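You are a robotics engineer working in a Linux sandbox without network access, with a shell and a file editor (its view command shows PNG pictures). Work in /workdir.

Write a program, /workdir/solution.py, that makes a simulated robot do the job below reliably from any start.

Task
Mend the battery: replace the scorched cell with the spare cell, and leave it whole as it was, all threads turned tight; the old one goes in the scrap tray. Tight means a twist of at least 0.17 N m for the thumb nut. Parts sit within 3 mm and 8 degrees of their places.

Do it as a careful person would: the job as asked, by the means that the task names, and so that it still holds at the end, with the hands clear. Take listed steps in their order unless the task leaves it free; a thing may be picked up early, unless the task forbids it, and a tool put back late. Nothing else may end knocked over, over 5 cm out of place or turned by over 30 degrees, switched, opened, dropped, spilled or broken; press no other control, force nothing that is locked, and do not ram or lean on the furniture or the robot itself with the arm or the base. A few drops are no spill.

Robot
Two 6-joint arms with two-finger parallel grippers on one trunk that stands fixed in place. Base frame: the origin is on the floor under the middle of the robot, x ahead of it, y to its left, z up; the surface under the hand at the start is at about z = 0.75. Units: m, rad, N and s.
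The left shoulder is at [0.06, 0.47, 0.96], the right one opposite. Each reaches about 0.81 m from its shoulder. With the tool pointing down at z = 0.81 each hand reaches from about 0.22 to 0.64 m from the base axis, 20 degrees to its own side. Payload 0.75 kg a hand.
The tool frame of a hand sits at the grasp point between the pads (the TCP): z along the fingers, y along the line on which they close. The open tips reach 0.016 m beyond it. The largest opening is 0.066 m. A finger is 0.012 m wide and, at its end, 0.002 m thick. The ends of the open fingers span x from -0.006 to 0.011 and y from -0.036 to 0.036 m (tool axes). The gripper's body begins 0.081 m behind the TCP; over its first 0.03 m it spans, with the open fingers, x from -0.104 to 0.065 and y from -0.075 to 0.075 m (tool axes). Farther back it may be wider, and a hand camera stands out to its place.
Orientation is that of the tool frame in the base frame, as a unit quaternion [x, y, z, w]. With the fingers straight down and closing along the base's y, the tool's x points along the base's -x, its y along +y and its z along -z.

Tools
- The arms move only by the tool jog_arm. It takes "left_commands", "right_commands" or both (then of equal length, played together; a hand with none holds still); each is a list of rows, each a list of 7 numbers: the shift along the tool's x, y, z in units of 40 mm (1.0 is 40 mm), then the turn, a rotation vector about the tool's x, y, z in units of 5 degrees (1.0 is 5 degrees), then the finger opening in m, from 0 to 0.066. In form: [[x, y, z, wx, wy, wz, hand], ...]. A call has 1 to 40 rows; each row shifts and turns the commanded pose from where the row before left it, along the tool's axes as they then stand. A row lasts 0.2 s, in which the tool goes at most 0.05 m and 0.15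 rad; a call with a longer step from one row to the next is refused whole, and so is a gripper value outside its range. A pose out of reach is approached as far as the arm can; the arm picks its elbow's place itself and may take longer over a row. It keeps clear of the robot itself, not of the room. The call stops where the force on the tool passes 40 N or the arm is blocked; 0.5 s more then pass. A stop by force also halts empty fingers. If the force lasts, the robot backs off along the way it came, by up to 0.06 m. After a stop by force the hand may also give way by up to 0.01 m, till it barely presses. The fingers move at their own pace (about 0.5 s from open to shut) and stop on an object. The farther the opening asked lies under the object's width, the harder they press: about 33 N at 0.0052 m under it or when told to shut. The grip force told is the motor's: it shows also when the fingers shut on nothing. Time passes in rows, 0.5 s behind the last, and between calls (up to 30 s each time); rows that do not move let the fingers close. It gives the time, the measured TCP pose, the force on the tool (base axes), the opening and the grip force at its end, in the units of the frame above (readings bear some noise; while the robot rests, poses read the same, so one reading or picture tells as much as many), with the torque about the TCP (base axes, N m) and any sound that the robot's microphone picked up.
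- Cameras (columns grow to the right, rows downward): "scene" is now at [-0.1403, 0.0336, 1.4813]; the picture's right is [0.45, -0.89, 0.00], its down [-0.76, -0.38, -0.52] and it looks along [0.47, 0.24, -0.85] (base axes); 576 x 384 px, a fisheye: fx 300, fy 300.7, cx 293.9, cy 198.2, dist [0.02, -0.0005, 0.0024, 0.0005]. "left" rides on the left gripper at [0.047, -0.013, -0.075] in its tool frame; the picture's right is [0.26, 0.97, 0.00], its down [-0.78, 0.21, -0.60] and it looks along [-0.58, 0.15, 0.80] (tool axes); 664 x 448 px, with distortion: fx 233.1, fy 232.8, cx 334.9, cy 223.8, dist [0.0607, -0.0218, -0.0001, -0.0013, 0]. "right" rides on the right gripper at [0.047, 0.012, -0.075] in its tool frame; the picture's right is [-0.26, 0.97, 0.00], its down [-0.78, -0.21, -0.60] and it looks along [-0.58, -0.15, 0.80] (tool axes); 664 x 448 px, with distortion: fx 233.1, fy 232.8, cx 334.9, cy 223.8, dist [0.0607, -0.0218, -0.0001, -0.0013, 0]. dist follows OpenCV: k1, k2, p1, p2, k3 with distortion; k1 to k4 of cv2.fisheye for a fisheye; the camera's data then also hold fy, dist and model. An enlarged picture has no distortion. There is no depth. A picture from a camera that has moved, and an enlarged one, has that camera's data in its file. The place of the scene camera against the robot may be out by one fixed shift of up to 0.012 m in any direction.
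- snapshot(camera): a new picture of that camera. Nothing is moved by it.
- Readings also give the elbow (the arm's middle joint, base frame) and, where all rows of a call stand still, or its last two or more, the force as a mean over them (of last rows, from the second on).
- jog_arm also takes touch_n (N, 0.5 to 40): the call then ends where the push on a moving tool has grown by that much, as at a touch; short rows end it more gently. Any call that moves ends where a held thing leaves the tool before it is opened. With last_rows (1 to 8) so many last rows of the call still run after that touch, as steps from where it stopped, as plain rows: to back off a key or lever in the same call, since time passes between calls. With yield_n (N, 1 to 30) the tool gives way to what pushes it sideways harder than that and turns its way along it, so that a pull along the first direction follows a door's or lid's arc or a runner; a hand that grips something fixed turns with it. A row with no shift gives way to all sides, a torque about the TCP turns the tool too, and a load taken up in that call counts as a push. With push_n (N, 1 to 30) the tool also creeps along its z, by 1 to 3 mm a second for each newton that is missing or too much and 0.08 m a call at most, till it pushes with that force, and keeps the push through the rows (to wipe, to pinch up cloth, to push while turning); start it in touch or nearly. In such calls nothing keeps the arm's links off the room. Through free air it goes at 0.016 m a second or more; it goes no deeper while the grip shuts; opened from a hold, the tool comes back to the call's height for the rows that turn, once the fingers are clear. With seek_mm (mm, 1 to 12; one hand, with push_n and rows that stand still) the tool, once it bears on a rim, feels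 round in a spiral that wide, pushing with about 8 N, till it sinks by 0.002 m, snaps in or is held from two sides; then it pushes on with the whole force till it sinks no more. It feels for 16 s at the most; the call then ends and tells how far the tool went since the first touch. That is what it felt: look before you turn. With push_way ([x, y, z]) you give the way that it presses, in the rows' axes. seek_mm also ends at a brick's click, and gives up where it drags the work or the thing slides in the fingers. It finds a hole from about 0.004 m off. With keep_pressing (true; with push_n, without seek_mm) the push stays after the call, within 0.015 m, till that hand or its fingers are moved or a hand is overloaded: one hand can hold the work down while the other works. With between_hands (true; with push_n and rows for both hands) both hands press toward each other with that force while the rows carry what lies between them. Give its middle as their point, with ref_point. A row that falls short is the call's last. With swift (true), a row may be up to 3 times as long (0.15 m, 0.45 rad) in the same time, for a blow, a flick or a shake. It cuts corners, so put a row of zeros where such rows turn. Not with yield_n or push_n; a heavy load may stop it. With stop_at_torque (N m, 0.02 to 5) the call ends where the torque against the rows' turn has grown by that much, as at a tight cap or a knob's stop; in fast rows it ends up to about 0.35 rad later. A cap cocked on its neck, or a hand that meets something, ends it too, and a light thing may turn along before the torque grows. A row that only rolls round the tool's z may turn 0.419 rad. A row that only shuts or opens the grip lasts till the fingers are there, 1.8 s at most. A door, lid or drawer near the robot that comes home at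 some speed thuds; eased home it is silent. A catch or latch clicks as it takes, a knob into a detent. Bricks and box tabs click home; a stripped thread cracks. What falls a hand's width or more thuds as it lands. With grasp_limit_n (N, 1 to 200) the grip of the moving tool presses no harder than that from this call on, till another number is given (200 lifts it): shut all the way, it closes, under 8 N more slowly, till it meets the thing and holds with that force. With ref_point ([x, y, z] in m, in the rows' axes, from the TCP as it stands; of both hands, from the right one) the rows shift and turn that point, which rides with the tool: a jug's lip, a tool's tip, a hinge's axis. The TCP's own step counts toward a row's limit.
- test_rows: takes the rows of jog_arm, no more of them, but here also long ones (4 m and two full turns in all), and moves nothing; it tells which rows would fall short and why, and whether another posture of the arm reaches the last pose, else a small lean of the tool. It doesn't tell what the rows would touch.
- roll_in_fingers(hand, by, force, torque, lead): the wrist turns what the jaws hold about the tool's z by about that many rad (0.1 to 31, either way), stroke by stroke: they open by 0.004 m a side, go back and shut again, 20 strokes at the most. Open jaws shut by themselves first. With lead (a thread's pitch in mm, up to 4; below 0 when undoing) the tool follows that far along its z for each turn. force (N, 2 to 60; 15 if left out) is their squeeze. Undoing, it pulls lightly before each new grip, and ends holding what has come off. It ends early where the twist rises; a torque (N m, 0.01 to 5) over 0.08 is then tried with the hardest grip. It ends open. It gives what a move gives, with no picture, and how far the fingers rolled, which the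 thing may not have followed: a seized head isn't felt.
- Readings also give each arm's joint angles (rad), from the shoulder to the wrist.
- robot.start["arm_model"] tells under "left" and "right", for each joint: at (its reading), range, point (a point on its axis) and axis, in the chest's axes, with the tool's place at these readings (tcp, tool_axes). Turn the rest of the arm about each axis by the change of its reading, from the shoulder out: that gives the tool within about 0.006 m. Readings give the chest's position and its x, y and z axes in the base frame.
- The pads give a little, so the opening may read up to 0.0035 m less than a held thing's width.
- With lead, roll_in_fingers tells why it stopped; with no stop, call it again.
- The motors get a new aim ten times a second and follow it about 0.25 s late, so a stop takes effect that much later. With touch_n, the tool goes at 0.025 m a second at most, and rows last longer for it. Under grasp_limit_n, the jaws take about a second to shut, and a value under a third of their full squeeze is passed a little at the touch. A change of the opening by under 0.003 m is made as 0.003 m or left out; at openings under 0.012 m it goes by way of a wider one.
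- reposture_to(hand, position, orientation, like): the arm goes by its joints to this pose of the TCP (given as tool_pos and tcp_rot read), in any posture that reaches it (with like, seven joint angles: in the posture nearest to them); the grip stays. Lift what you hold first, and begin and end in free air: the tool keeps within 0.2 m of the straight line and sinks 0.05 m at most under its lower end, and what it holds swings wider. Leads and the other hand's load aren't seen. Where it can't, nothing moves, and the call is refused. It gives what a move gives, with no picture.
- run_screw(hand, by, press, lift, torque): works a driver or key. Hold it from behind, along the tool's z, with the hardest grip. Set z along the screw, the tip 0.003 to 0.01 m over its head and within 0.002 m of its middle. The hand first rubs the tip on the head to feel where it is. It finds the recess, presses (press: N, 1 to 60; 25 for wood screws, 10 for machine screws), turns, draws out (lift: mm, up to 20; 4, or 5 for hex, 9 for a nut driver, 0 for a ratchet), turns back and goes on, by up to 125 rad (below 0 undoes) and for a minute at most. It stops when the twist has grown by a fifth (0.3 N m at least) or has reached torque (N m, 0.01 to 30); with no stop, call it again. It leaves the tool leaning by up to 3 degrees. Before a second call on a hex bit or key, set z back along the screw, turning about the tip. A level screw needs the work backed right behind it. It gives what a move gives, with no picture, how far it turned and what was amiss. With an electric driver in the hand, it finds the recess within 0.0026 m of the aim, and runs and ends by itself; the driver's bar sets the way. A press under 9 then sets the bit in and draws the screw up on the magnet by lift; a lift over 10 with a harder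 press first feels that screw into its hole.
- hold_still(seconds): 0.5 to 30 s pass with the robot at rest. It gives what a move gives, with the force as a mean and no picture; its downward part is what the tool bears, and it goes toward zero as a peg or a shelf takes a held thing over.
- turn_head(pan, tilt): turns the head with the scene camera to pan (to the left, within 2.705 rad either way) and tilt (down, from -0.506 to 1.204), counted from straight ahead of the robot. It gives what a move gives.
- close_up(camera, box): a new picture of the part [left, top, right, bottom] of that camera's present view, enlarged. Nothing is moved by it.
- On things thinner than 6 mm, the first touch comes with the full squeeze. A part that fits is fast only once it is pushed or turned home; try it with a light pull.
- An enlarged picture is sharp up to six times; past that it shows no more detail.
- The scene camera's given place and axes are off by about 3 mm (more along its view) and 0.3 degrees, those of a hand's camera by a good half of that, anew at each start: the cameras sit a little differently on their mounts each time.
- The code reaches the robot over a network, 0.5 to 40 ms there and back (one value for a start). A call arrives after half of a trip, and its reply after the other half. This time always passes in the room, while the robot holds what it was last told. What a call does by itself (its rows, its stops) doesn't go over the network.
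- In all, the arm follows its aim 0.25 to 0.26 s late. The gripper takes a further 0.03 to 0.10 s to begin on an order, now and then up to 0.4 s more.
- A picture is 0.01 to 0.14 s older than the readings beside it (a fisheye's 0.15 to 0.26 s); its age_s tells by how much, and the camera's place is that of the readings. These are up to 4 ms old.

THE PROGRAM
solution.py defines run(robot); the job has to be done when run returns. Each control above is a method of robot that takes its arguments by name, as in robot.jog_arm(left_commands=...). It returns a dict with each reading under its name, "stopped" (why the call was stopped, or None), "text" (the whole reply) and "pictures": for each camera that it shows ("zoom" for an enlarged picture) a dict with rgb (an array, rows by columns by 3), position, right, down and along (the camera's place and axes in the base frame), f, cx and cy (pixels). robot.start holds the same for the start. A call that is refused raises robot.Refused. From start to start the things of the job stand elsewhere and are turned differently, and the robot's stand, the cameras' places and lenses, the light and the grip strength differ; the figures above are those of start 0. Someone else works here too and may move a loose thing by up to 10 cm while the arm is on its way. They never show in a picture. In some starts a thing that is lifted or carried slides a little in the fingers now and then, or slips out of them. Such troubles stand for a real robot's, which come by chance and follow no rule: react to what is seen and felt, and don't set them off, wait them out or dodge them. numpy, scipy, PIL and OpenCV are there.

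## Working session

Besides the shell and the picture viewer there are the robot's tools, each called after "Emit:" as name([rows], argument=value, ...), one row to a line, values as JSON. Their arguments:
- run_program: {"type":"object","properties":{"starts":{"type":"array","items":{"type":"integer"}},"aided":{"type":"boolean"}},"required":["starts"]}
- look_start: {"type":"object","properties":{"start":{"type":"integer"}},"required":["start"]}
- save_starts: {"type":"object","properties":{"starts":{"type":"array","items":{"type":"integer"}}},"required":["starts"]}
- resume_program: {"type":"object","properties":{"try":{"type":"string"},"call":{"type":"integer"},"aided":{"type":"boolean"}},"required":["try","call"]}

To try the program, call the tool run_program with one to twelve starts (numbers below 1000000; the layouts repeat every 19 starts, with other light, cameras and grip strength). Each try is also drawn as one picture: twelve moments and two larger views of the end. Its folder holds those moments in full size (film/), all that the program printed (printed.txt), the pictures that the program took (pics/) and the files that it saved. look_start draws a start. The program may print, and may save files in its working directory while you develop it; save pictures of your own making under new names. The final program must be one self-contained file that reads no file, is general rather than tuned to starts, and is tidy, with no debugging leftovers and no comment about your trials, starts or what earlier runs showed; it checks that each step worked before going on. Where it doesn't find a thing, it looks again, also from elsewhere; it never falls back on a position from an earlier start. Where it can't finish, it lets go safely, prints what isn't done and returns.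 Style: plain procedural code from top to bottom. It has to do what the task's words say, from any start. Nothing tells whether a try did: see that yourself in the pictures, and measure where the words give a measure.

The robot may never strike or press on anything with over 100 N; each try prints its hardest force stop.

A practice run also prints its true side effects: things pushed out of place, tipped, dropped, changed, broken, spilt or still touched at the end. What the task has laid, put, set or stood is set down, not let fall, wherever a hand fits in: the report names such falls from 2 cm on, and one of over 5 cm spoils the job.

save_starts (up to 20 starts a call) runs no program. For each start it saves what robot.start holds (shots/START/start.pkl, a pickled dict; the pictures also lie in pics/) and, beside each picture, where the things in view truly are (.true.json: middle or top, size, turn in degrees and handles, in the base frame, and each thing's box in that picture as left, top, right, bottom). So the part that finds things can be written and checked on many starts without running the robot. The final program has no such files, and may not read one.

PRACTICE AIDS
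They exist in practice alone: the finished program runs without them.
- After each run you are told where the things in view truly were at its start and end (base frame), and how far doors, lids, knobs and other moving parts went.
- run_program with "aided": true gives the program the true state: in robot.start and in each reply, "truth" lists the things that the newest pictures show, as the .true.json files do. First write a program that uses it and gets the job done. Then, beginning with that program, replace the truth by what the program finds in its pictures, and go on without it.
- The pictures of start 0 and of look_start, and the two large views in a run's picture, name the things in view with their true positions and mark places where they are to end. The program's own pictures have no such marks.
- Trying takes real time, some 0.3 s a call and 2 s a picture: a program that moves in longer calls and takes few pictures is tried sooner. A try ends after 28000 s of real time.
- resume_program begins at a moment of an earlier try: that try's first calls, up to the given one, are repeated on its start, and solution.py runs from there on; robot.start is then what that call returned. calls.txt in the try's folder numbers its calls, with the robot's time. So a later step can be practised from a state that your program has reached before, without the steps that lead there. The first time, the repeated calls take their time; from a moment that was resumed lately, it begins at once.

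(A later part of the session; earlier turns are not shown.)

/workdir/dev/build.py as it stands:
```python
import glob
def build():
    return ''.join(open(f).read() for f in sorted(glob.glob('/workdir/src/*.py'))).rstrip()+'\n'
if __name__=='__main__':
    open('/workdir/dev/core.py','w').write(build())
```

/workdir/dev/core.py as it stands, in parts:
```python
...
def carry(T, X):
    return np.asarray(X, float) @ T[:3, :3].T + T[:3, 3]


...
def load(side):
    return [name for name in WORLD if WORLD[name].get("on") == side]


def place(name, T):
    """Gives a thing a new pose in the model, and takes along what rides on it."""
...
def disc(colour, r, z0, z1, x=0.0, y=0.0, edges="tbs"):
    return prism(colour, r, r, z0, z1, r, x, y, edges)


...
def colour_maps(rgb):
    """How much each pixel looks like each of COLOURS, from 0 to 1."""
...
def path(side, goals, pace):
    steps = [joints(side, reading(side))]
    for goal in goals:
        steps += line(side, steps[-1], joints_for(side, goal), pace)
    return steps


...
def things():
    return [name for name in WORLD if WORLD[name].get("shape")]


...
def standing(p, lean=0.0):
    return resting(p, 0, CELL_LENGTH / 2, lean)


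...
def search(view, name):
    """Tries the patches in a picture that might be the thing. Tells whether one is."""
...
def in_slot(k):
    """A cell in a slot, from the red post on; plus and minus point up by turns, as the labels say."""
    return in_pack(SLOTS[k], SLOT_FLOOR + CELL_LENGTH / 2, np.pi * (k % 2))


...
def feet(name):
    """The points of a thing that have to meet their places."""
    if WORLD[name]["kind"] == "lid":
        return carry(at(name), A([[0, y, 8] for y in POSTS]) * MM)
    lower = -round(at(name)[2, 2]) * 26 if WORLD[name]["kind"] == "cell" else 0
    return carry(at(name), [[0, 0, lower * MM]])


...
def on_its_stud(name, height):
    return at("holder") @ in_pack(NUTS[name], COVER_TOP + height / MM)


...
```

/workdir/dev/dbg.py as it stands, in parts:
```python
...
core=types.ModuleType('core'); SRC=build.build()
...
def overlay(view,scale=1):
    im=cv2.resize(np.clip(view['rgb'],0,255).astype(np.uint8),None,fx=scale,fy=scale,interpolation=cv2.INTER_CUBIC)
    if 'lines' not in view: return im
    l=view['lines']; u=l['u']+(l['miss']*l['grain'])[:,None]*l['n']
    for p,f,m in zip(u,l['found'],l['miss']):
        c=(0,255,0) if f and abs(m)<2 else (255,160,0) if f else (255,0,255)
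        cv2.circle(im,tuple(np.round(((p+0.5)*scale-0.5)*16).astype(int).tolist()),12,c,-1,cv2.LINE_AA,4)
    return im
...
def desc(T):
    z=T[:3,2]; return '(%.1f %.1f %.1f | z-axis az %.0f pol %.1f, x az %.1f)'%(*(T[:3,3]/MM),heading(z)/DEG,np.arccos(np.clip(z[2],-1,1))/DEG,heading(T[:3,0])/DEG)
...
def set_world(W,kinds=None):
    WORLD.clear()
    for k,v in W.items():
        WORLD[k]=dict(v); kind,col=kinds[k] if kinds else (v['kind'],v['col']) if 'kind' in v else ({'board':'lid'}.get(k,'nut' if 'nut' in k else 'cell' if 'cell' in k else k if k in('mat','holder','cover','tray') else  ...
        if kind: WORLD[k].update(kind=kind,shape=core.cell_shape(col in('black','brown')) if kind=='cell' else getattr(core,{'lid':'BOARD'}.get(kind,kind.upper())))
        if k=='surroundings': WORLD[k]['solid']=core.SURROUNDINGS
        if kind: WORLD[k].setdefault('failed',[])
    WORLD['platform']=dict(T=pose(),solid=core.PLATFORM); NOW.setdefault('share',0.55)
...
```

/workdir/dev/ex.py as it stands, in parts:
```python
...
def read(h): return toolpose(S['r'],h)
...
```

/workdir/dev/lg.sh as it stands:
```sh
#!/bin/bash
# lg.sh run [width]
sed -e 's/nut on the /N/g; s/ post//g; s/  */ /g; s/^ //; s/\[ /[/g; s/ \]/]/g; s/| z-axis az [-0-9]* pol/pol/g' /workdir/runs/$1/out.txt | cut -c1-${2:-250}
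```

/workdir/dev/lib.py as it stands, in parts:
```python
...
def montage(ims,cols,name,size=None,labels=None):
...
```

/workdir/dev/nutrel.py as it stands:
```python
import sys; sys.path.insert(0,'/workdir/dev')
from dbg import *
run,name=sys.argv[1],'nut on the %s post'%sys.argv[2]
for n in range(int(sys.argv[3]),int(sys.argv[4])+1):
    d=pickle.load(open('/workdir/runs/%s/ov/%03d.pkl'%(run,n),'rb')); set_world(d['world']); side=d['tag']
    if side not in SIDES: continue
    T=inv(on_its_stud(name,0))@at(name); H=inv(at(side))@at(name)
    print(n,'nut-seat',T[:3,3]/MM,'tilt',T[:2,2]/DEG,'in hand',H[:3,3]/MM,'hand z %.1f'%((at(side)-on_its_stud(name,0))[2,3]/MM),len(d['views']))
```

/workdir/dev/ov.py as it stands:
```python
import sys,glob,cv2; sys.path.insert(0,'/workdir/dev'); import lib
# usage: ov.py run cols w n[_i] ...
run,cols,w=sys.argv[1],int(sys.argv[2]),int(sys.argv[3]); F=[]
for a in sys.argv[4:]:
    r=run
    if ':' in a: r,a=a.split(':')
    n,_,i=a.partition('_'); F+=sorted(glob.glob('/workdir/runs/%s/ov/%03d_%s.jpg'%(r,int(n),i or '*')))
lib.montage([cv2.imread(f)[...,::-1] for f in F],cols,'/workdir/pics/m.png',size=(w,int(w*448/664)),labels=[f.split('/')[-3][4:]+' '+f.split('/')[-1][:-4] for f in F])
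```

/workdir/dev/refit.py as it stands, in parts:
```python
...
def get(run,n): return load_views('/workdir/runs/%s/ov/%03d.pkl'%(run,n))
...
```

View /workdir/pics/m.png

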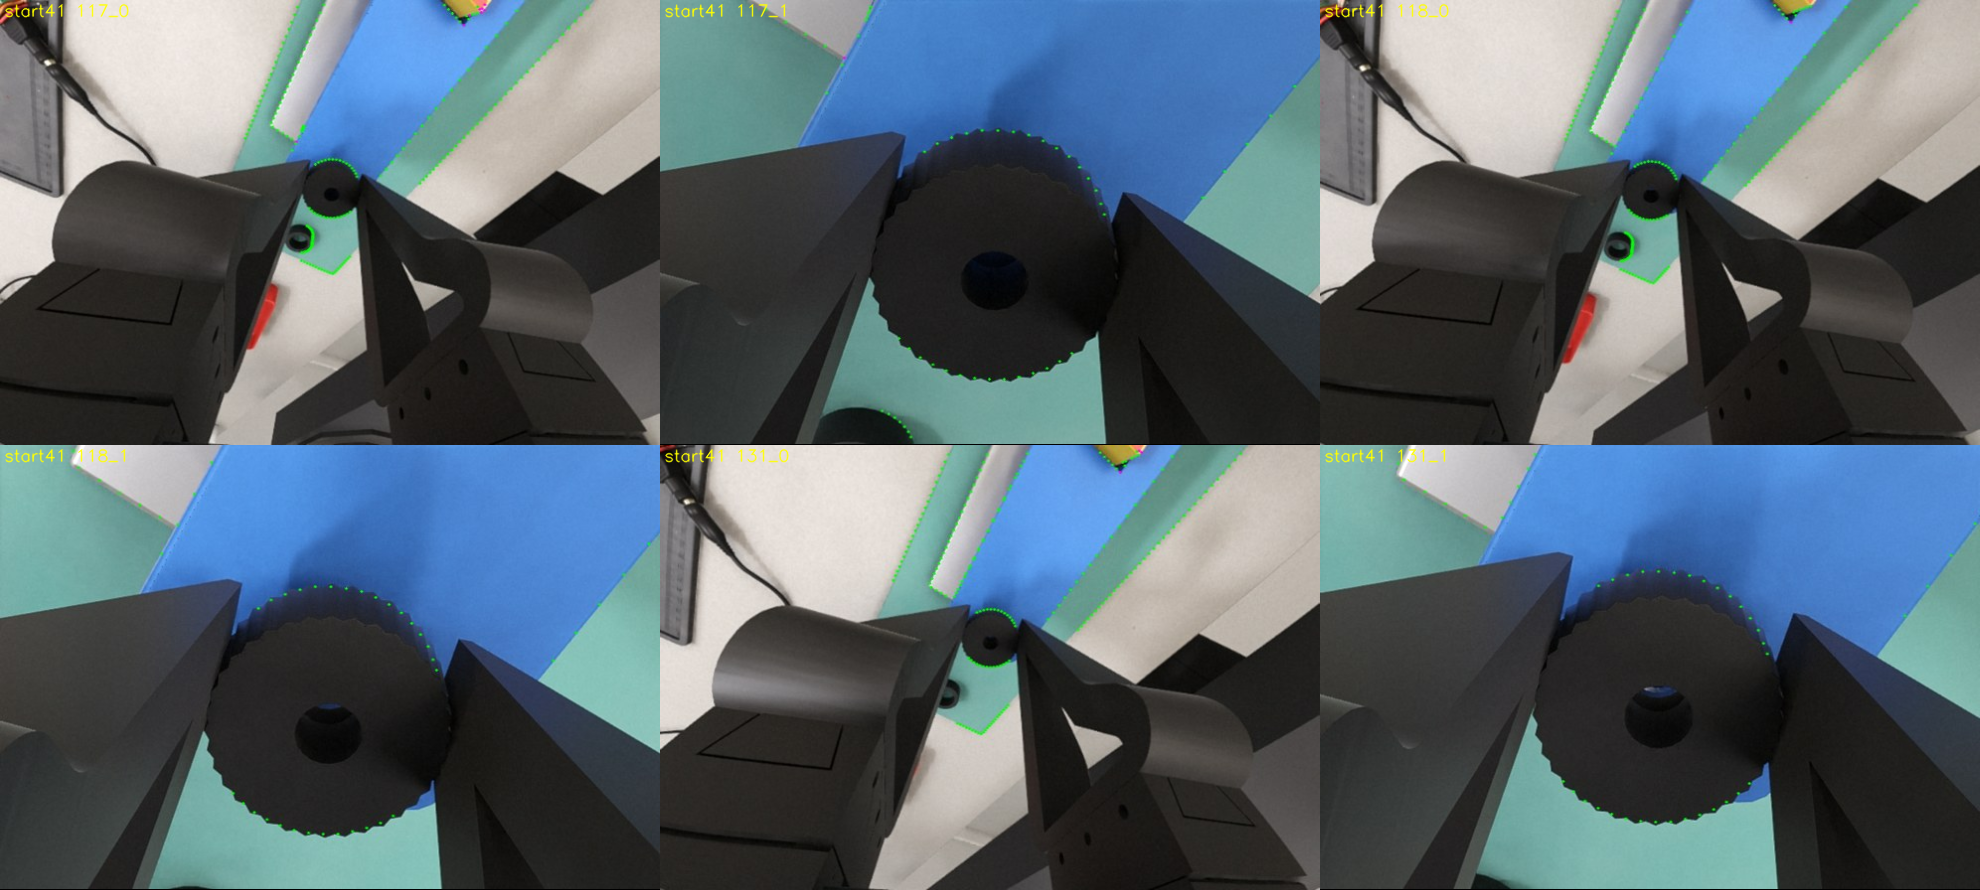

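```bash
cd /workdir && for s in 42 48; do bash dev/lg.sh 026_start$s 260 | awk '/STEP put_on Nblack/{f=1} /STEP put_on Nred/{f=0} f' | grep "look#\|TIGHTEN\|PRINT\|SET_DOWN" | awk '{printf "%s ", ($3 ~ /look/) ? substr($3,6) : $3} END {print ""}'; done
```

```text
100 101 102 103 SET_DOWN 104 105 106 107 108 109 110 111 112 113 114 115 116 TIGHTEN 117 118 PRINT SET_DOWN 123 124 125 126 127 128 TIGHTEN 129 130 131 132 133 134 135 136 137 
138 139 140 141 SET_DOWN 142 143 144 145 TIGHTEN 146 147 PRINT SET_DOWN 152 153 154 155 156 157 158 159 160 161 162 163 164 165 166 167 168 169 170 171 172 173 TIGHTEN 174 175 PRINT SET_DOWN 180 181 182 183 184 185 186 187 188 189 190 191 192 193 194 195 196 197 198 199 200 201 202 203 204 205 206 PRINT SET_DOWN 211 212 213 214 TIGHTEN 215 216 PRINT SET_DOWN 221 222 223 224 225 TIGHTEN 226 227 228 229 230 231 232 233 234 235 
```

```bash
cd /workdir && python3 dev/nutrel.py 026_start42 black 106 133 | sed 's/  */ /g'; echo; python3 dev/nutrel.py 026_start48 black 144 147| sed 's/  */ /g';  python3 dev/nutrel.py 026_start48 black 154 175| sed 's/  */ /g';  python3 dev/nutrel.py 026_start48 black 213 229| sed 's/  */ /g'
```

```text
106 nut-seat [-0. -0.8 10.3] tilt [1.9 1. ] in hand [-1.2 -0.1 21.8] hand z 32.1 2
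107 nut-seat [-1.2 -1. 3.5] tilt [1.3 0.9] in hand [-2.2 -0.1 21.8] hand z 25.4 2
108 nut-seat [2.9 1.2 9.6] tilt [ 0.3 -0.1] in hand [-2.2 -0.1 21.8] hand z 31.5 2
109 nut-seat [-0.6 0.8 10. ] tilt [0.4 0.4] in hand [-2.2 -0.1 21.8] hand z 31.9 2
110 nut-seat [-1.1 -1.1 3.3] tilt [1. 0.6] in hand [-3.1 -0.1 21.7] hand z 25.2 2
111 nut-seat [2.6 1.1 9.3] tilt [0.6 0.2] in hand [-3.1 -0.2 21.7] hand z 31.2 2
112 nut-seat [ 0.6 0. 10.6] tilt [-0.1 -0.3] in hand [-3.1 -0.2 21.7] hand z 32.5 2
113 nut-seat [-1.3 -1.2 3.4] tilt [0.9 0.5] in hand [-3.5 -0.1 21.6] hand z 25.3 2
114 nut-seat [ 2.8 1. 10.9] tilt [0.3 0. ] in hand [-3.4 -0.2 21.6] hand z 32.8 2
115 nut-seat [-0.3 -0.2 9.3] tilt [ 0. -0.1] in hand [-3.4 -0.2 21.6] hand z 31.2 2
116 nut-seat [1.3 0. 4.1] tilt [-0.3 -0. ] in hand [-3.4 -0.1 21.6] hand z 26.0 2
117 nut-seat [ 7.3 -0.2 6.3] tilt [-0.5 0.8] in hand [-1.4 -0.6 20.2] hand z 26.2 2
118 nut-seat [ 6.2 -0.5 44.2] tilt [-2.4 1.6] in hand [-1.6 -0.6 20.3] hand z 64.3 2
123 nut-seat [-0.8 0.4 25.5] tilt [0.7 0.5] in hand [-2.2 -0.7 21. ] hand z 46.3 1
124 nut-seat [-0.9 0.2 25.3] tilt [1. 0.7] in hand [-2.3 -0.7 21.2] hand z 46.2 1
125 nut-seat [ 0.1 -0.2 9.9] tilt [3. 2.1] in hand [-2.7 -0.7 21.1] hand z 30.9 2
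126 nut-seat [-0.7 -1.1 4.3] tilt [1.5 0.8] in hand [-4.7 -0.7 21.1] hand z 25.5 2
127 nut-seat [ 0.1 -0.1 9.7] tilt [0.9 0.8] in hand [-4.8 -0.7 21.1] hand z 31.0 2
128 nut-seat [-0.7 -1. 4.2] tilt [0.4 0.4] in hand [-5.1 -0.7 21. ] hand z 25.5 2
129 nut-seat [ 0.3 -1.2 3.8] tilt [-0.4 0.2] in hand [-2.4 -0.3 21.1] hand z 24.3 2
130 nut-seat [ 0.2 -0.8 3.6] tilt [ 0.1 -0.1] in hand [ 0.8 1.8 21.6] hand z 24.7 2
131 nut-seat [ 0. -0.9 2.9] tilt [-0. -0.1] in hand [-0.8 1.2 21. ] hand z 23.9 2
132 nut-seat [ 0. -0.7 2.2] tilt [ 0. -0.1] in hand [-0.4 0.4 21.6] hand z 23.7 2
133 nut-seat [-0. -0.7 1.5] tilt [ 0. -0.1] in hand [-1.5 0.5 22.2] hand z 23.8 2

144 nut-seat [-0.1 -0.1 9.5] tilt [2.7 0.5] in hand [-0.7 -0.1 21.9] hand z 31.4 2
145 nut-seat [1. 0.2 4.5] tilt [-0.1 -0.2] in hand [-0.7 -0.1 21.9] hand z 26.4 2
146 nut-seat [ 2.6 -0.5 5.8] tilt [-0.5 0.2] in hand [ 0.2 -0.3 21.2] hand z 27.0 2
147 nut-seat [ 2. 0.1 44.6] tilt [-1.3 0.4] in hand [-0. -0.3 21.4] hand z 65.9 2
154 nut-seat [-0.6 0.8 9.8] tilt [2.7 0.7] in hand [-0.8 -0.3 21.8] hand z 31.6 2
155 nut-seat [-1.3 -1. 3.7] tilt [1.6 0.6] in hand [-1.5 -0.4 21.8] hand z 25.5 2
156 nut-seat [ 1.9 0.5 11.2] tilt [ 0.3 -0. ] in hand [-1.5 -0.4 21.8] hand z 33.1 2
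157 nut-seat [ 0.3 0.3 10.2] tilt [0.4 0.2] in hand [-1.5 -0.4 21.8] hand z 32.1 2
158 nut-seat [-1.2 -0.7 3.7] tilt [0.8 0.3] in hand [-1.9 -0.4 21.8] hand z 25.6 2
159 nut-seat [ 2.3 -0. 8.8] tilt [ 0.6 -0.1] in hand [-1.9 -0.4 21.8] hand z 30.7 2
160 nut-seat [ 0.6 0.3 10. ] tilt [ 0.2 -0.2] in hand [-1.9 -0.4 21.8] hand z 31.8 2
161 nut-seat [-1.3 -0.6 3.8] tilt [0.3 0.4] in hand [-2.6 -0.4 21.8] hand z 25.7 2
162 nut-seat [2. 0.4 9.8] tilt [0.4 0. ] in hand [-2.6 -0.4 21.8] hand z 31.7 2
163 nut-seat [-0. -0.1 11.1] tilt [0.5 0.2] in hand [-2.7 -0.5 21.8] hand z 33.0 2
164 nut-seat [-1.3 -0.6 3.8] tilt [1.1 0.3] in hand [-3. -0.4 21.8] hand z 25.8 2
165 nut-seat [ 1.2 -0.2 10.8] tilt [1. 0.5] in hand [-3.1 -0.4 21.8] hand z 32.8 2
166 nut-seat [-0.6 -0.2 8.4] tilt [0.4 0.2] in hand [-3.1 -0.4 21.8] hand z 30.4 2
167 nut-seat [-1.5 -0.3 3.7] tilt [2.6 1. ] in hand [-4. -0.5 21.8] hand z 25.8 2
168 nut-seat [ 2.4 -0.1 9.6] tilt [1.5 0.4] in hand [-4. -0.4 21.8] hand z 31.7 2
169 nut-seat [ 0. 0.6 10.1] tilt [ 0.1 -0.3] in hand [-4. -0.4 21.7] hand z 32.1 2
170 nut-seat [-1.3 -0.5 3.6] tilt [2.6 0.7] in hand [-4.6 -0.4 21.7] hand z 25.8 2
171 nut-seat [2.5 0.2 9.7] tilt [ 0.1 -0.3] in hand [-4.6 -0.4 21.7] hand z 31.9 2
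172 nut-seat [ 0.1 0.1 11. ] tilt [-0.1 -0.2] in hand [-4.6 -0.5 21.7] hand z 33.1 2
173 nut-seat [0.9 0.3 4.4] tilt [0.4 0.2] in hand [-4.7 -0.4 21.7] hand z 26.6 2
174 nut-seat [4.8 1.4 9.2] tilt [-1.7 1.1] in hand [-0.1 -0.8 19.2] hand z 27.7 2
175 nut-seat [ 4.2 2.5 49.4] tilt [-5.2 2.9] in hand [ 0.1 -0.4 18.7] hand z 67.3 2
213 nut-seat [-0.6 -0.5 10.3] tilt [1.7 0.2] in hand [-2.1 -0.7 20.8] hand z 30.8 2
214 nut-seat [0.8 0.8 5.8] tilt [-0.6 -0.5] in hand [-2.1 -0.7 20.9] hand z 26.5 2
215 nut-seat [ 6.8 -1.5 6.5] tilt [0.5 1.1] in hand [-2.2 0.4 21. ] hand z 27.1 2
216 nut-seat [ 6.9 -1.4 44.5] tilt [-3.6 4.9] in hand [-2.3 0.6 20.7] hand z 64.8 2
221 nut-seat [-2.3 1.2 25.3] tilt [ 0.4 -0.6] in hand [-2.7 0.5 21.2] hand z 46.5 1
222 nut-seat [-2.6 1.2 24.9] tilt [ 0.7 -0.6] in hand [-2.9 0.4 21.5] hand z 46.4 1
223 nut-seat [-1. -0.3 10.2] tilt [3.6 1.1] in hand [-3.4 0.4 21.4] hand z 31.7 2
224 nut-seat [-0.3 0.3 9.7] tilt [1.5 0. ] in hand [-3.7 0.4 21.4] hand z 31.4 2
225 nut-seat [-1.1 -0.4 4.8] tilt [1.7 0.5] in hand [-4.1 0.4 21.4] hand z 26.5 2
226 nut-seat [-0.4 -0.5 4.3] tilt [-0.1 0.1] in hand [-4.7 -1.2 20.7] hand z 25.0 2
227 nut-seat [-0.3 -0.2 4.1] tilt [-0. -0.] in hand [ 1.4 4.8 21.4] hand z 25.5 2
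228 nut-seat [-0.3 -0.4 3.7] tilt [-0. -0.] in hand [-0.6 0.4 21.4] hand z 25.1 2
229 nut-seat [-0.3 -0.5 3.1] tilt [-0. -0.] in hand [ 0. 0.4 22.2] hand z 25.3 2
```

```bash
cd /workdir && cat > dev/t8.py <<'E'
# bias of a nut's measured place on its stud, in the hand's view direction / sideways / up
import sys,re,glob; sys.path.insert(0,'/workdir/dev')
from refit import *
import multiprocessing as mp
def cases(run):
    L=open('/workdir/runs/%s/out.txt'%run).read().split('\n'); out=[]; name=None; last=None; state=None
    for l in L:
        m=re.search(r'STEP (take_off|put_on) (nut on the \w+ post)',l)
        if m: name=m.group(2); state=m.group(1)
        m=re.search(r'look#(\d+)',l)
        if m:
            last=int(m.group(1))
            if state=='released': out.append(('end',run,last,name)); state=None
        if 'grip' in l and state=='take_off': out.append(('first',run,last,name)); state=None
        if 'TIGHTEN' in l: out.append(('down',run,last,name))
        if 'RELEASE' in l and state=='put_on': state='released'
    return out
def one(c):
    kind,run,n,name=c; d=get(run,n); set_world(d['world']); side=d['tag']; V=d['views']
    fr={side:HAND_SPREAD,'holder':ON_A_SURFACE,name:[4,4,4,2,2,0.01]}
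    if len(sys.argv)>2: fr['board']=[1,1,0.01,0.01,0.01,1]
    core.fit(V,things(),fr,(6,3,3,3))
    T=at(name)[:3,3]-on_its_stud(name,0)[:3,3]; l=at(side)[:3,1]; v=np.cross(l,UP)
    return kind,run,name[11],side[0],np.arcsin(at(side)[2,0])/DEG,A([T@v,T@l,T[2]])/MM
if __name__=='__main__':
    C=[c for r in sorted(glob.glob('/workdir/runs/%s*'%sys.argv[1])) for c in cases(r.split('/')[-1])]
    with mp.Pool(2) as p: R=p.map(one,C)
    for kind in ('first','down','end'):
        for tilted in (0,1):
            a=A([r[5] for r in R if r[0]==kind and (abs(r[4])>8)==tilted])
            if len(a): print(kind,'tilted' if tilted else 'upright',len(a),'mean',a.mean(0),'sd',a.std(0))
    print(*['%s %s%s %s'%(r[1][-2:],r[2],r[3],r[5]) for r in R if r[0]=='down'],sep='; ')
E
export OMP_NUM_THREADS=1 OPENBLAS_NUM_THREADS=1; python3 dev/t8.py 026
```

```text
first upright 20 mean [ 0.3 -0.1 -0.2] sd [0.2 0.2 0.3]
first tilted 2 mean [0.  0.2 0.3] sd [0.1 0.  0.1]
down upright 20 mean [0.5 0.2 4.5] sd [0.7 0.4 0.4]
down tilted 3 mean [-0.6  0.1  4.9] sd [0.4 0.1 0.1]
end upright 17 mean [ 0.2 -0.1 -0.4] sd [0.4 0.4 0.3]
end tilted 2 mean [-0.1 -0.2  0.3] sd [0.4 0.3 0.1]
39 br [ 0.9 -0.1  4.5]; 39 rl [0.4 0.5 4.4]; 41 br [ 0.5 -0.3  4.2]; 42 br [-1.4  0.8  4.7]; 42 br [0.9 1.1 4.7]; 42 rl [ 0.4 -0.3  4. ]; 45 br [0.9 0.6 4.4]; 45 rl [0.9 0.4 4.1]; 47 br [0.9 0.5 4.1]; 47 rl [ 0.6 -0.2  4.5]; 48 br [-1.2  0.   4.7]; 48 br [-1.1  0.1  4.9]; 48 br [-0.8  0.1  5.6]; 48 br [ 1.2 -0.3  5. ]; 48 rr [-0.2  0.1  5.1]; 49 br [0.5 0.1 3.9]; 49 rr [ 1.  -0.4  4.7]; 50 br [1.  0.5 4.4]; 50 rr [0.8 0.4 4.8]; 53 br [ 1.1 -0.2  4.5]; 53 rr [ 0.4 -0.3  4.8]; 55 br [1.  0.4 3.9]; 55 rr [-0.5 -0.1  4.7]
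```

```bash
cd /workdir && cat > dev/t9.py <<'E'
import sys; sys.argv=sys.argv[:1]; sys.path.insert(0,'/workdir/dev')
from t8 import *
C=[c for r in sorted(glob.glob('/workdir/runs/026*'))+sorted(glob.glob('/workdir/runs/022_start2[14]')) for c in cases(r.split('/')[-1])]
bad=[('026_start42',116),('026_start48',145),('026_start48',173),('026_start48',214)]
C=[c for c in C if (c[1],c[2]) not in bad]
np.set_printoptions(precision=2)
for r,z0,z1 in [(12.36,4,12.9),(12.28,4,12.9),(12.36,4.2,12.9),(12.36,4,12.7)]:
    core.NUT=[disc("black", 8.5, 0, z0), disc("black", r, z0, z1)]
    with mp.Pool(2) as p: R=p.map(one,C)
    print(r,z0,z1)
    for kind in ('first','down','end'):
        print('  ',kind,*['%s n%d %s sd %s'%('T' if tilted else 'U',len(a),a.mean(0),a.std(0)) for tilted in (0,1) for a in [A([r[5] for r in R if r[0]==kind and (abs(r[4])>8)==tilted])]])
E
export OMP_NUM_THREADS=1 OPENBLAS_NUM_THREADS=1; python3 dev/t9.py
```

```text
12.36 4 12.9
   first U n22 [ 0.28 -0.09 -0.16] sd [0.16 0.18 0.27] T n4 [-0.09  0.19  0.27] sd [0.17 0.04 0.1 ]
   down U n18 [0.78 0.11 4.44] sd [0.25 0.43 0.34] T n3 [-0.11  0.12  4.83] sd [0.37 0.18 0.16]
   end U n18 [ 0.14 -0.12 -0.35] sd [0.37 0.37 0.33] T n3 [-0.12 -0.27  0.42] sd [0.36 0.26 0.14]
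12.28 4 12.9
   first U n22 [-0.01 -0.04  0.35] sd [0.16 0.18 0.26] T n4 [-0.5   0.18  0.59] sd [0.17 0.04 0.06]
   down U n18 [0.53 0.14 4.93] sd [0.24 0.43 0.34] T n3 [-0.45  0.13  5.15] sd [0.39 0.13 0.14]
   end U n18 [-0.14 -0.08  0.4 ] sd [0.38 0.37 0.34] T n3 [-0.47 -0.23  0.94] sd [0.33 0.33 0.16]
12.36 4.2 12.9
   first U n22 [ 0.21 -0.08 -0.08] sd [0.17 0.18 0.27] T n4 [-0.21  0.2   0.34] sd [0.22 0.03 0.08]
   down U n18 [0.68 0.13 4.59] sd [0.25 0.43 0.35] T n3 [-0.33  0.13  4.99] sd [0.39 0.15 0.17]
   end U n18 [ 0.06 -0.1  -0.23] sd [0.37 0.37 0.34] T n3 [-0.26 -0.27  0.59] sd [0.35 0.28 0.19]
12.36 4 12.7
   first U n22 [ 0.21 -0.09  0.12] sd [0.16 0.18 0.27] T n4 [-0.24  0.2   0.55] sd [0.17 0.03 0.07]
   down U n18 [0.67 0.13 4.8 ] sd [0.26 0.43 0.35] T n3 [-0.33  0.13  5.18] sd [0.39 0.15 0.17]
   end U n18 [ 0.07 -0.1  -0.03] sd [0.38 0.37 0.33] T n3 [-0.26 -0.29  0.78] sd [0.38 0.25 0.18]
```

```bash
cd /workdir && bash dev/lg.sh 026_start44 400 | awk '/STEP put_in_the_spare/{f=1} f' | grep -v "guess#\| move " | sed -e 's/| mat.*\(spare [0-9]*\/[0-9]*\).*/| \1/; s/ {.*//; s/Tz.*gap/gap/' | cut -c1-230 | head -36
```

```text
267 303.6 STEP put_in_the_spare
267 303.6 PLAN spare cell 1 right from (422.2 -289.0 808.9 yaw 90 lean 20 q [34 42 88 -17 63 -47]) to holder (352.8 -171.6 824.6 yaw 90 lean 20 q [51 45 78 -12 73 -35]) True cpu 0.4
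267 303.6 REACH right spare cell
267 303.6 travel left (256.6 332.3 1090.0 yaw -35 lean -0 q [-34 -9 94 1 97 4])
268 308.4 travel right (422.2 -289.0 848.9 yaw 90 lean 20 q [34 38 86 -17 69 -49])
270 313.2 look#75 right d [-1.5 0.3 1. -0.2 -0.3 0.] holder[-1.1 1.8 0. -0. -0. 0.1] board[-0.2 1.7 -0. 0. -0. 0.] spare[-1.7 2.2 -0. -0. -0. -5.2] | spare 96/96
272 314.3 look#76 right d [-1.1 1.4 2.7 -0.5 -1. 0.2] board[2.6 4.1 -0. 0. 0. 0.5] spare[-0.1 1.4 -0. -0. -0. -0.3] | spare 93/97
275 316.2 look#77 right d [2.6 -1.5 0. 1.4 0.6 0.2] board[0.7 3.2 -0. 0. -0. -1.7] spare[1.6 -0.7 0. -0. -0. 0.6] | spare 196/197
281 321.9 grip right 0 F [-2.2 -1.6 -0.9] gap 17.0
281 321.9 LIFT spare cell
284 323.8 look#78 right d [-3.8 -0.7 -0.2 -0.4 -0.8 -0.5] spare[-1.5 -0.3 -0.7 -0.7 -4.2 -0.3] | spare 66/67
284 323.8 SET_DOWN right spare cell holder
284 323.8 travel right (351.1 -169.2 872.3 yaw 90 lean 24 q [52 44 72 -13 85 -36])
286 327.4 look#79 right d [2.8 4.7 -3.7 -0.5 1.6 0.] holder[0.7 3.5 -0. 0. 0. -0.3] board[-3.5 -5.2 0. -0. -0. 1.1] spare[-0. -0. -0.7 -0. -0.8 0.1] | spare 30/30
287 327.4 look#80 right d [0.1 0.5 -0.1 -0.1 0. -0.] holder[0. 0.5 -0. 0. 0. -0.] | spare 30/30
294 332.5 look#81 right d [0.2 -0.7 0.2 0.1 0. 0.] holder[0.1 -0.7 -0. 0. 0. 0.] board[0.2 -0.6 0. -0. -0. -0.] spare[-0.5 0. 0. 0.1 -0.7 0.1] | spare 58/58
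299 335.6 look#82 right d [-0.1 -0.4 0.2 -0.1 0.1 -0.] | spare 59/59
304 339.4 look#83 right d [-0.1 -0. 0. 0.1 -0.1 0.] spare[-0.6 -0.1 0. -0.4 -0.3 -0.] | spare 57/57
309 342.5 look#84 right d [0.1 -0.1 -0.3 -0. -0. 0.] spare[-2.2 -0.1 0. -0.3 -3.3 -0.1] | spare 53/55
316 347.3 look#85 right d [-0.1 -0.1 0.3 -0. 0. -0.] spare[-2.1 -0. 0. -0.1 -3.5 0.1] | spare 58/58
319 348.5 look#86 right d [-0.4 -2.4 -0.1 0. -0.2 0.1] holder[-0.1 -2.6 -0. 0. 0. -0.] board[0.3 -3. 0. -0. -0. -0.] spare[-1. -0. 0. -0.1 -1.7 0.2] | spare 54/54
324 352.2 look#87 right d [0.1 -0.4 -0.1 0.1 0.1 -0.1] spare[-0.9 -0.1 0. -0.4 -0.2 -0.1] | spare 55/55
329 355.2 look#88 right d [0.2 1.1 -0.2 -0.4 0.1 -0.2] holder[0. 0.6 -0. 0. 0. -0.] spare[-1.8 -0. 0. 0. -2. -0.] | spare 40/53
335 359.1 look#89 right d [-0.2 -1.4 0.6 0.5 0. 0.2] holder[-0.1 -0.9 -0. 0. 0. 0.] spare[-1.2 0.1 0. 0.4 -3.3 0.4] | spare 49/60
342 364.0 look#90 right d [0.1 -0.3 -0.3 0.1 0.1 -0.1] spare[1.5 -0.1 0. -0.9 -0.6 -0.7] | spare 45/69
347 368.0 look#91 right d [0. 0.3 0.5 -0.1 -0.1 -0.] spare[1.6 0. 0. -0.4 4.1 -0.4] | spare 56/72
355 373.8 look#92 right d [-0. -0.3 -0.2 0. -0. 0.1] spare[-1.7 0.1 0. 0.3 -2.9 0.2] | spare 47/57
359 375.9 look#93 right d [0. 0.6 -0. -0.1 -0. -0.] spare[0.9 0.2 0. -0. 1.4 -0.1] | spare 45/64
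367 380.2 look#94 right d [-0.1 0.4 -0. -0.1 0. -0.1] spare[-0.9 0.1 0. 0.3 -1.3 0.3] | spare 45/53
367 380.2 look#95 right d [-0.1 0.3 -0.8 -0.2 0. 0.1] spare[-1.6 0.1 0. 0.4 -1.6 0.4] | spare 45/53
372 384.0 look#96 right d [0.1 -0.6 -0.1 0.1 0.1 0.] spare[-0.8 -0.1 0. -0.4 -0.4 -0.2] | spare 44/58
380 389.8 look#97 right d [-0.1 -0. 0.1 -0. -0.1 0.] spare[1.9 0.2 0. 0.4 2.1 0.4] | spare 30/55
380 389.8 PRINT Trouble: the spare cell is not where it was thought to be.
380 389.8 RECOVER
380 389.8 travel right (256.6 -332.3 1090.0 yaw 35 lean -0 q [35 -12 96 1 96 -2])
385 394.2 PLAN spare cell 1 right from (256.3 -334.9 1086.7 yaw 35 lean 0 q [34 -12 96 1 95 -2]) to holder (352.4 -172.2 814.8 yaw 91 lean 38 q [56 56 67 -21 90 -30]) True cpu 0.0
```

```bash
cd /workdir && cat > dev/cellrel.py <<'E'
import sys; sys.path.insert(0,'/workdir/dev')
from dbg import *
run=sys.argv[1]; name='spare cell'
for n in range(int(sys.argv[2]),int(sys.argv[3])+1):
    d=pickle.load(open('/workdir/runs/%s/ov/%03d.pkl'%(run,n),'rb')); set_world(d['world']); side=d['tag']
    if side not in SIDES: continue
    S_=at('holder')@in_slot(2); f=feet(name)[0]-carry(S_,[0,0,-0.026]); H=inv(at(side))@at(name); l=at(side)[:3,1]; v=np.cross(l,UP)
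    print(n,'foot v,l,z',A([f@v,f@l,f[2]])/MM,'tilt',A([at(name)[:3,2]@v,at(name)[:3,2]@l])/DEG,'in hand',carry(H,[0,0,0.016])/MM,'%.1f'%(np.arctan2(H[0,2],-H[2,2])/DEG),'lean %.0f'%(np.arcsin(at(side)[2,0])/DEG))
E
python3 dev/cellrel.py 026_start44 79 90 | sed 's/  */ /g';  python3 dev/ov.py 026_start44 3 660 81 82_1 84_1 86_1 88_1
```

```text
79 foot v,l,z [ 1. -2.6 45.1] tilt [-0.2 -0.8] in hand [ 2.6 -0.6 11.3] 24.8 lean 25
80 foot v,l,z [ 1.4 -2.6 45.1] tilt [-0.6 -0.8] in hand [ 2.6 -0.6 11.2] 25.2 lean 25
81 foot v,l,z [ 1.2 -1.2 32.8] tilt [-0.8 -0.6] in hand [ 2.2 -0.5 11.3] 25.9 lean 25
82 foot v,l,z [ 0.3 -0.7 32.4] tilt [-0.3 -0.6] in hand [ 2.1 -0.5 11.3] 26.2 lean 26
83 foot v,l,z [ 2. -1.9 23.7] tilt [-0.7 -1. ] in hand [ 1.5 -0.7 11.4] 26.5 lean 26
84 foot v,l,z [ 2.9 -0.9 31.5] tilt [-3.1 -1.3] in hand [ 2.2 -0.5 7.8] 29.9 lean 27
85 foot v,l,z [ 3.1 -1.4 30.5] tilt [-3.3 -1.3] in hand [ 0.9 -0.6 8.4] 33.4 lean 30
86 foot v,l,z [ 2.1 -0.3 30.5] tilt [-1.9 -1.3] in hand [ 0.3 -0.6 8.7] 35.1 lean 33
87 foot v,l,z [ 4. -2.3 24.2] tilt [-0.3 -1.7] in hand [-0.5 -0.8 8.7] 35.3 lean 35
88 foot v,l,z [ 2.4 -1.1 31. ] tilt [-1.6 -1.6] in hand [ 0.3 -0.5 5.6] 37.3 lean 36
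89 foot v,l,z [ 2.7 -1.1 32.4] tilt [-3.8 -1.1] in hand [-0.2 -0.2 6.2] 40.6 lean 37
90 foot v,l,z [-0.6 -0. 33.3] tilt [-0.8 -2.2] in hand [ 1.5 -0.6 6.4] 41.2 lean 40
```

View /workdir/pics/m.png

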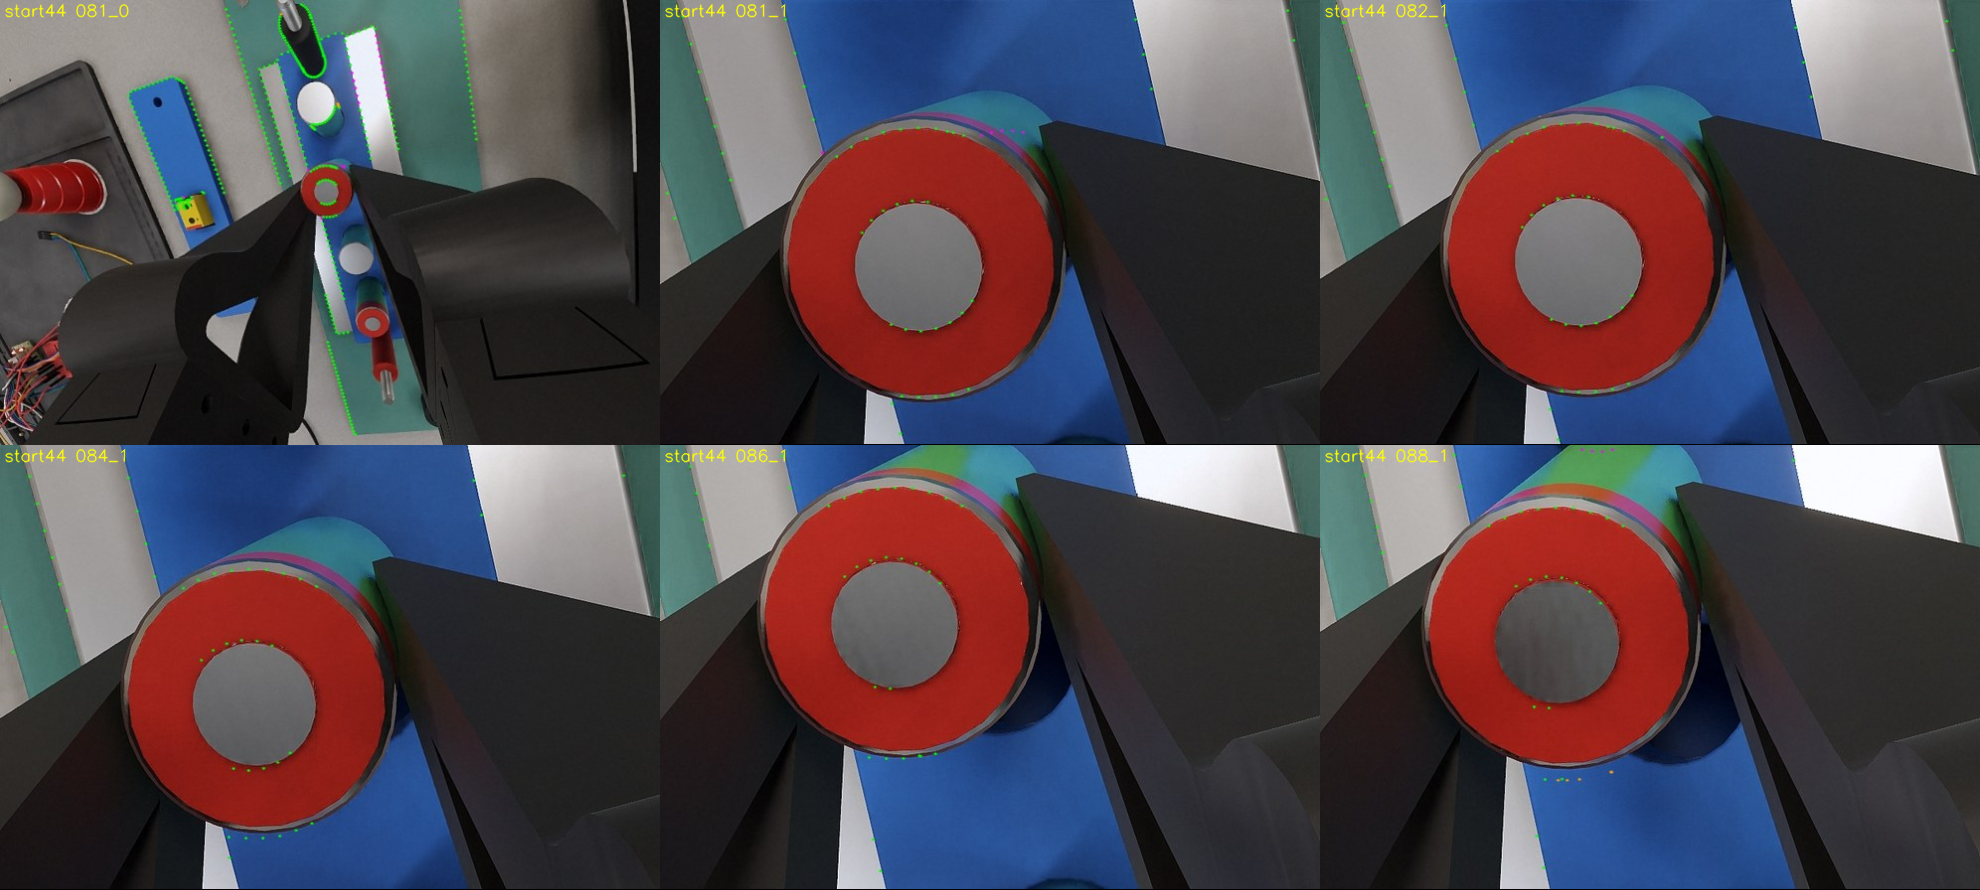

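```bash
cd /workdir && bash dev/lg.sh 026_start38 300 | grep "guess#" | cut -c1-200; cat > dev/scan.py <<'E'
import re,glob,sys,numpy as np
for f in sorted(glob.glob('/workdir/runs/%s*/out.txt'%sys.argv[1])):
    held=None; out=[]; k=0
    for l in open(f):
        l=l.replace('nut on the ','N').replace(' post','').replace(' cell','')
        m=re.search(r'LIFT (\w+)',l)
        if m: held=m.group(1); k=0
        if 'RELEASE' in l or 'TIGHTEN' in l: held=None
        m=re.search(r'look#(\d+)',l)
        if m:
            k+=1
            for n,v in re.findall(r'(\w+)\[([^]]*)\]',l):
                v=np.array(v.split(),float)
                if n==held and k<=3 and (np.abs(v[:3]).max()>2 or np.abs(v[3:]).max()>4): out.append('%s:%s(held%d)%s'%(m.group(1),n,k,v))
                elif n!=held and np.abs(v[:3]).max()>9: out.append('%s:%s%s'%(m.group(1),n,np.round(v[:2])))
    print(f[14:25],*out[:8])
E
python3 dev/scan.py 026 | sed 's/  */ /g' | cut -c1-420
```

```text
4 7.6 guess#0 mat True (387.5 -76.4 756.0 pol 0.0, x az -0.1) mat 242/349 TRIED 214/351 243/349
6 7.6 guess#1 holder True (401.2 -107.0 756.0 pol 0.0, x az -0.2) holder 545/604 first 4/9 second 6/9 third 0/9 fourth 7/8 board 5/32 cover 63/81 Nred 20/43 Nblack 61/61 TRIED 713/856
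6 7.6 guess#2 tray True (329.6 252.9 750.0 pol 0.0, x az 90.8) tray 46/46 TRIED 46/46
7 7.6 guess#3 spare cell False (0.0 0.0 9000.0 pol 0.0, x az 0.0) TRIED 76/161 39/123 29/139 19/167
10 7.6 guess#4 spare cell False (0.0 0.0 9000.0 pol 0.0, x az -0.0) TRIED 77/161 38/122 29/140 19/165
13 13.3 guess#6 spare cell False (0.0 0.0 9000.0 pol 0.0, x az 0.0) TRIED 0/0 0/0 0/0 0/0
19 26.8 guess#9 spare cell False (0.0 0.0 9000.0 pol 0.0, x az -0.0) TRIED 6/155 19/146 29/158 26/106
20 26.8 guess#10 spare cell False (0.0 0.0 9000.0 pol 0.0, x az -0.0) TRIED 1/155 1/142 7/151 6/157
23 31.4 guess#12 spare cell False (0.0 0.0 9000.0 pol 0.0, x az -0.0) TRIED 5/156 17/144 28/160 23/112
026_start38
026_start39
026_start41
026_start42
026_start44 78:spare(held1)[-1.5 -0.3 -0.7 -0.7 -4.2 -0.3]
026_start45 70:scorched(held1)[-0.6 0.3 3. 0.4 1.5 -0.1]
026_start47
026_start48 216:Nblack(held1)[-0.1 0.6 -0.3 0.8 -5.7 0.1]
026_start49 47:holder[ 9. 14.]
026_start50 92:Nblack[-1. 10.]
026_start53
026_start55
```

```bash
cd /workdir && cat > dev/t10.py <<'E'
import sys; sys.path.insert(0,'/workdir/dev')
from refit import *
d=get('026_start38',3); set_world(d['world']); V=d['views']; name='spare cell'
place(name,standing(A([0.317,0.109]))); 
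print(core.fit(V,[name],{name:ON_A_SURFACE},FAR),desc(at(name)))
im=overlay(V[0],2)
m=colour_maps(V[0]['rgb']); cls=cv2.resize(np.uint8(255*np.dstack([m[...,COLOURS.index('red')],m[...,COLOURS.index('green')],m[...,COLOURS.index('teal')]])),None,fx=2,fy=2)
ims=[im,cls]+[cv2.imread('/workdir/runs/026_start38/ov/%03d_0.jpg'%n)[...,::-1] for n in (5,7,8,11)]
lib.montage(ims,3,'/workdir/pics/m.png',size=(660,520))
E
python3 dev/t10.py; bash dev/lg.sh 026_start38 150 | grep "look#\|travel" | cut -c1-120 | head -20; bash dev/lg.sh 026_start49 200 | grep -B3 -A1 "look#47" | cut -c1-170
```

```text
{'spare cell': (77, 161)} (316.5 108.6 788.5 | z-axis az -73 pol 0.0, x az -2.5)
10 7.6 travel right (333.6 -77.4 956.0 yaw 60 lean -0 q [55 37 63 0 80 -5])
12 13.3 look#5 right d [5.3 1.9 0.4 -2.6 -1.9 6.7] holder[1.9 -0. 0. 0. 0. 0.5] | mat 183/189 holder 307/468 board 14/85
13 13.3 travel right (483.6 -75.6 956.0 yaw 45 lean -30 q [41 36 69 4 44 2])
15 16.7 look#7 right d [-0.5 1.4 0.3 -0.3 -0.1 0.3] | mat 42/42
15 16.7 travel right (256.6 -332.3 1090.0 yaw 35 lean -0 q [34 -13 97 3 95 5])
16 21.7 travel left (333.6 -77.4 956.0 yaw -60 lean -30 q [-64 45 54 3 51 -5])
18 26.8 look#8 left d [4.9 4. -1.5 0.9 0.9 2.2] holder[-0.2 -0.6 0. 0. -0. -0.] | mat 73/79 holder 455/523 fourth 4/4 bo
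20 26.8 travel left (330.6 172.6 956.0 yaw -45 lean -0 q [-48 22 85 0 72 -1])
22 31.4 look#11 left d [3.8 1. 1.9 0.3 0.4 -0.] holder[1.7 -1.4 0. 0. 0. 0.7] tray[-0.4 1.2 -0. 0. 0. 0.9] | mat 194/200
23 31.4 travel left (480.6 174.4 956.0 yaw -30 lean -0 q [-36 43 52 0 83 -3])
25 34.6 look#13 left d [-1.3 2.2 -2.6 -0.7 -0.1 0.2] holder[-1.6 1.4 -0. -0. -0. -0.4] | mat 75/75 holder 115/117 cover 
25 34.6 travel left (256.6 332.3 1090.0 yaw -35 lean -0 q [-36 -12 97 0 93 1])
182 232.8 RELEASE right Nblack
183 234.0 grip right 0.04 F [-3.3 -3.5 0.2] Tz 0.05 gap 40.3
184 235.6 move right 1 miss [0. -0.2 0.2 -0.2 -0. -0.1] F [-1.4 -0.5 -6.1] Tz 0.03 gap 40.3 {'pace': 0.01}
186 235.6 look#47 right d [-4.5 3.7 5. -0. 0. -0.2] holder[9.1 13.5 0. 0. 0. 2.7] Nred[0.2 0. -0. 0. -0. 1.] Nblack[-5.6 3.8 -0. 0. -0. 1.6] | mat 142/143 holder 256/313 
186 235.6 CHECKPOINT take_off_Nblack calls 186
```

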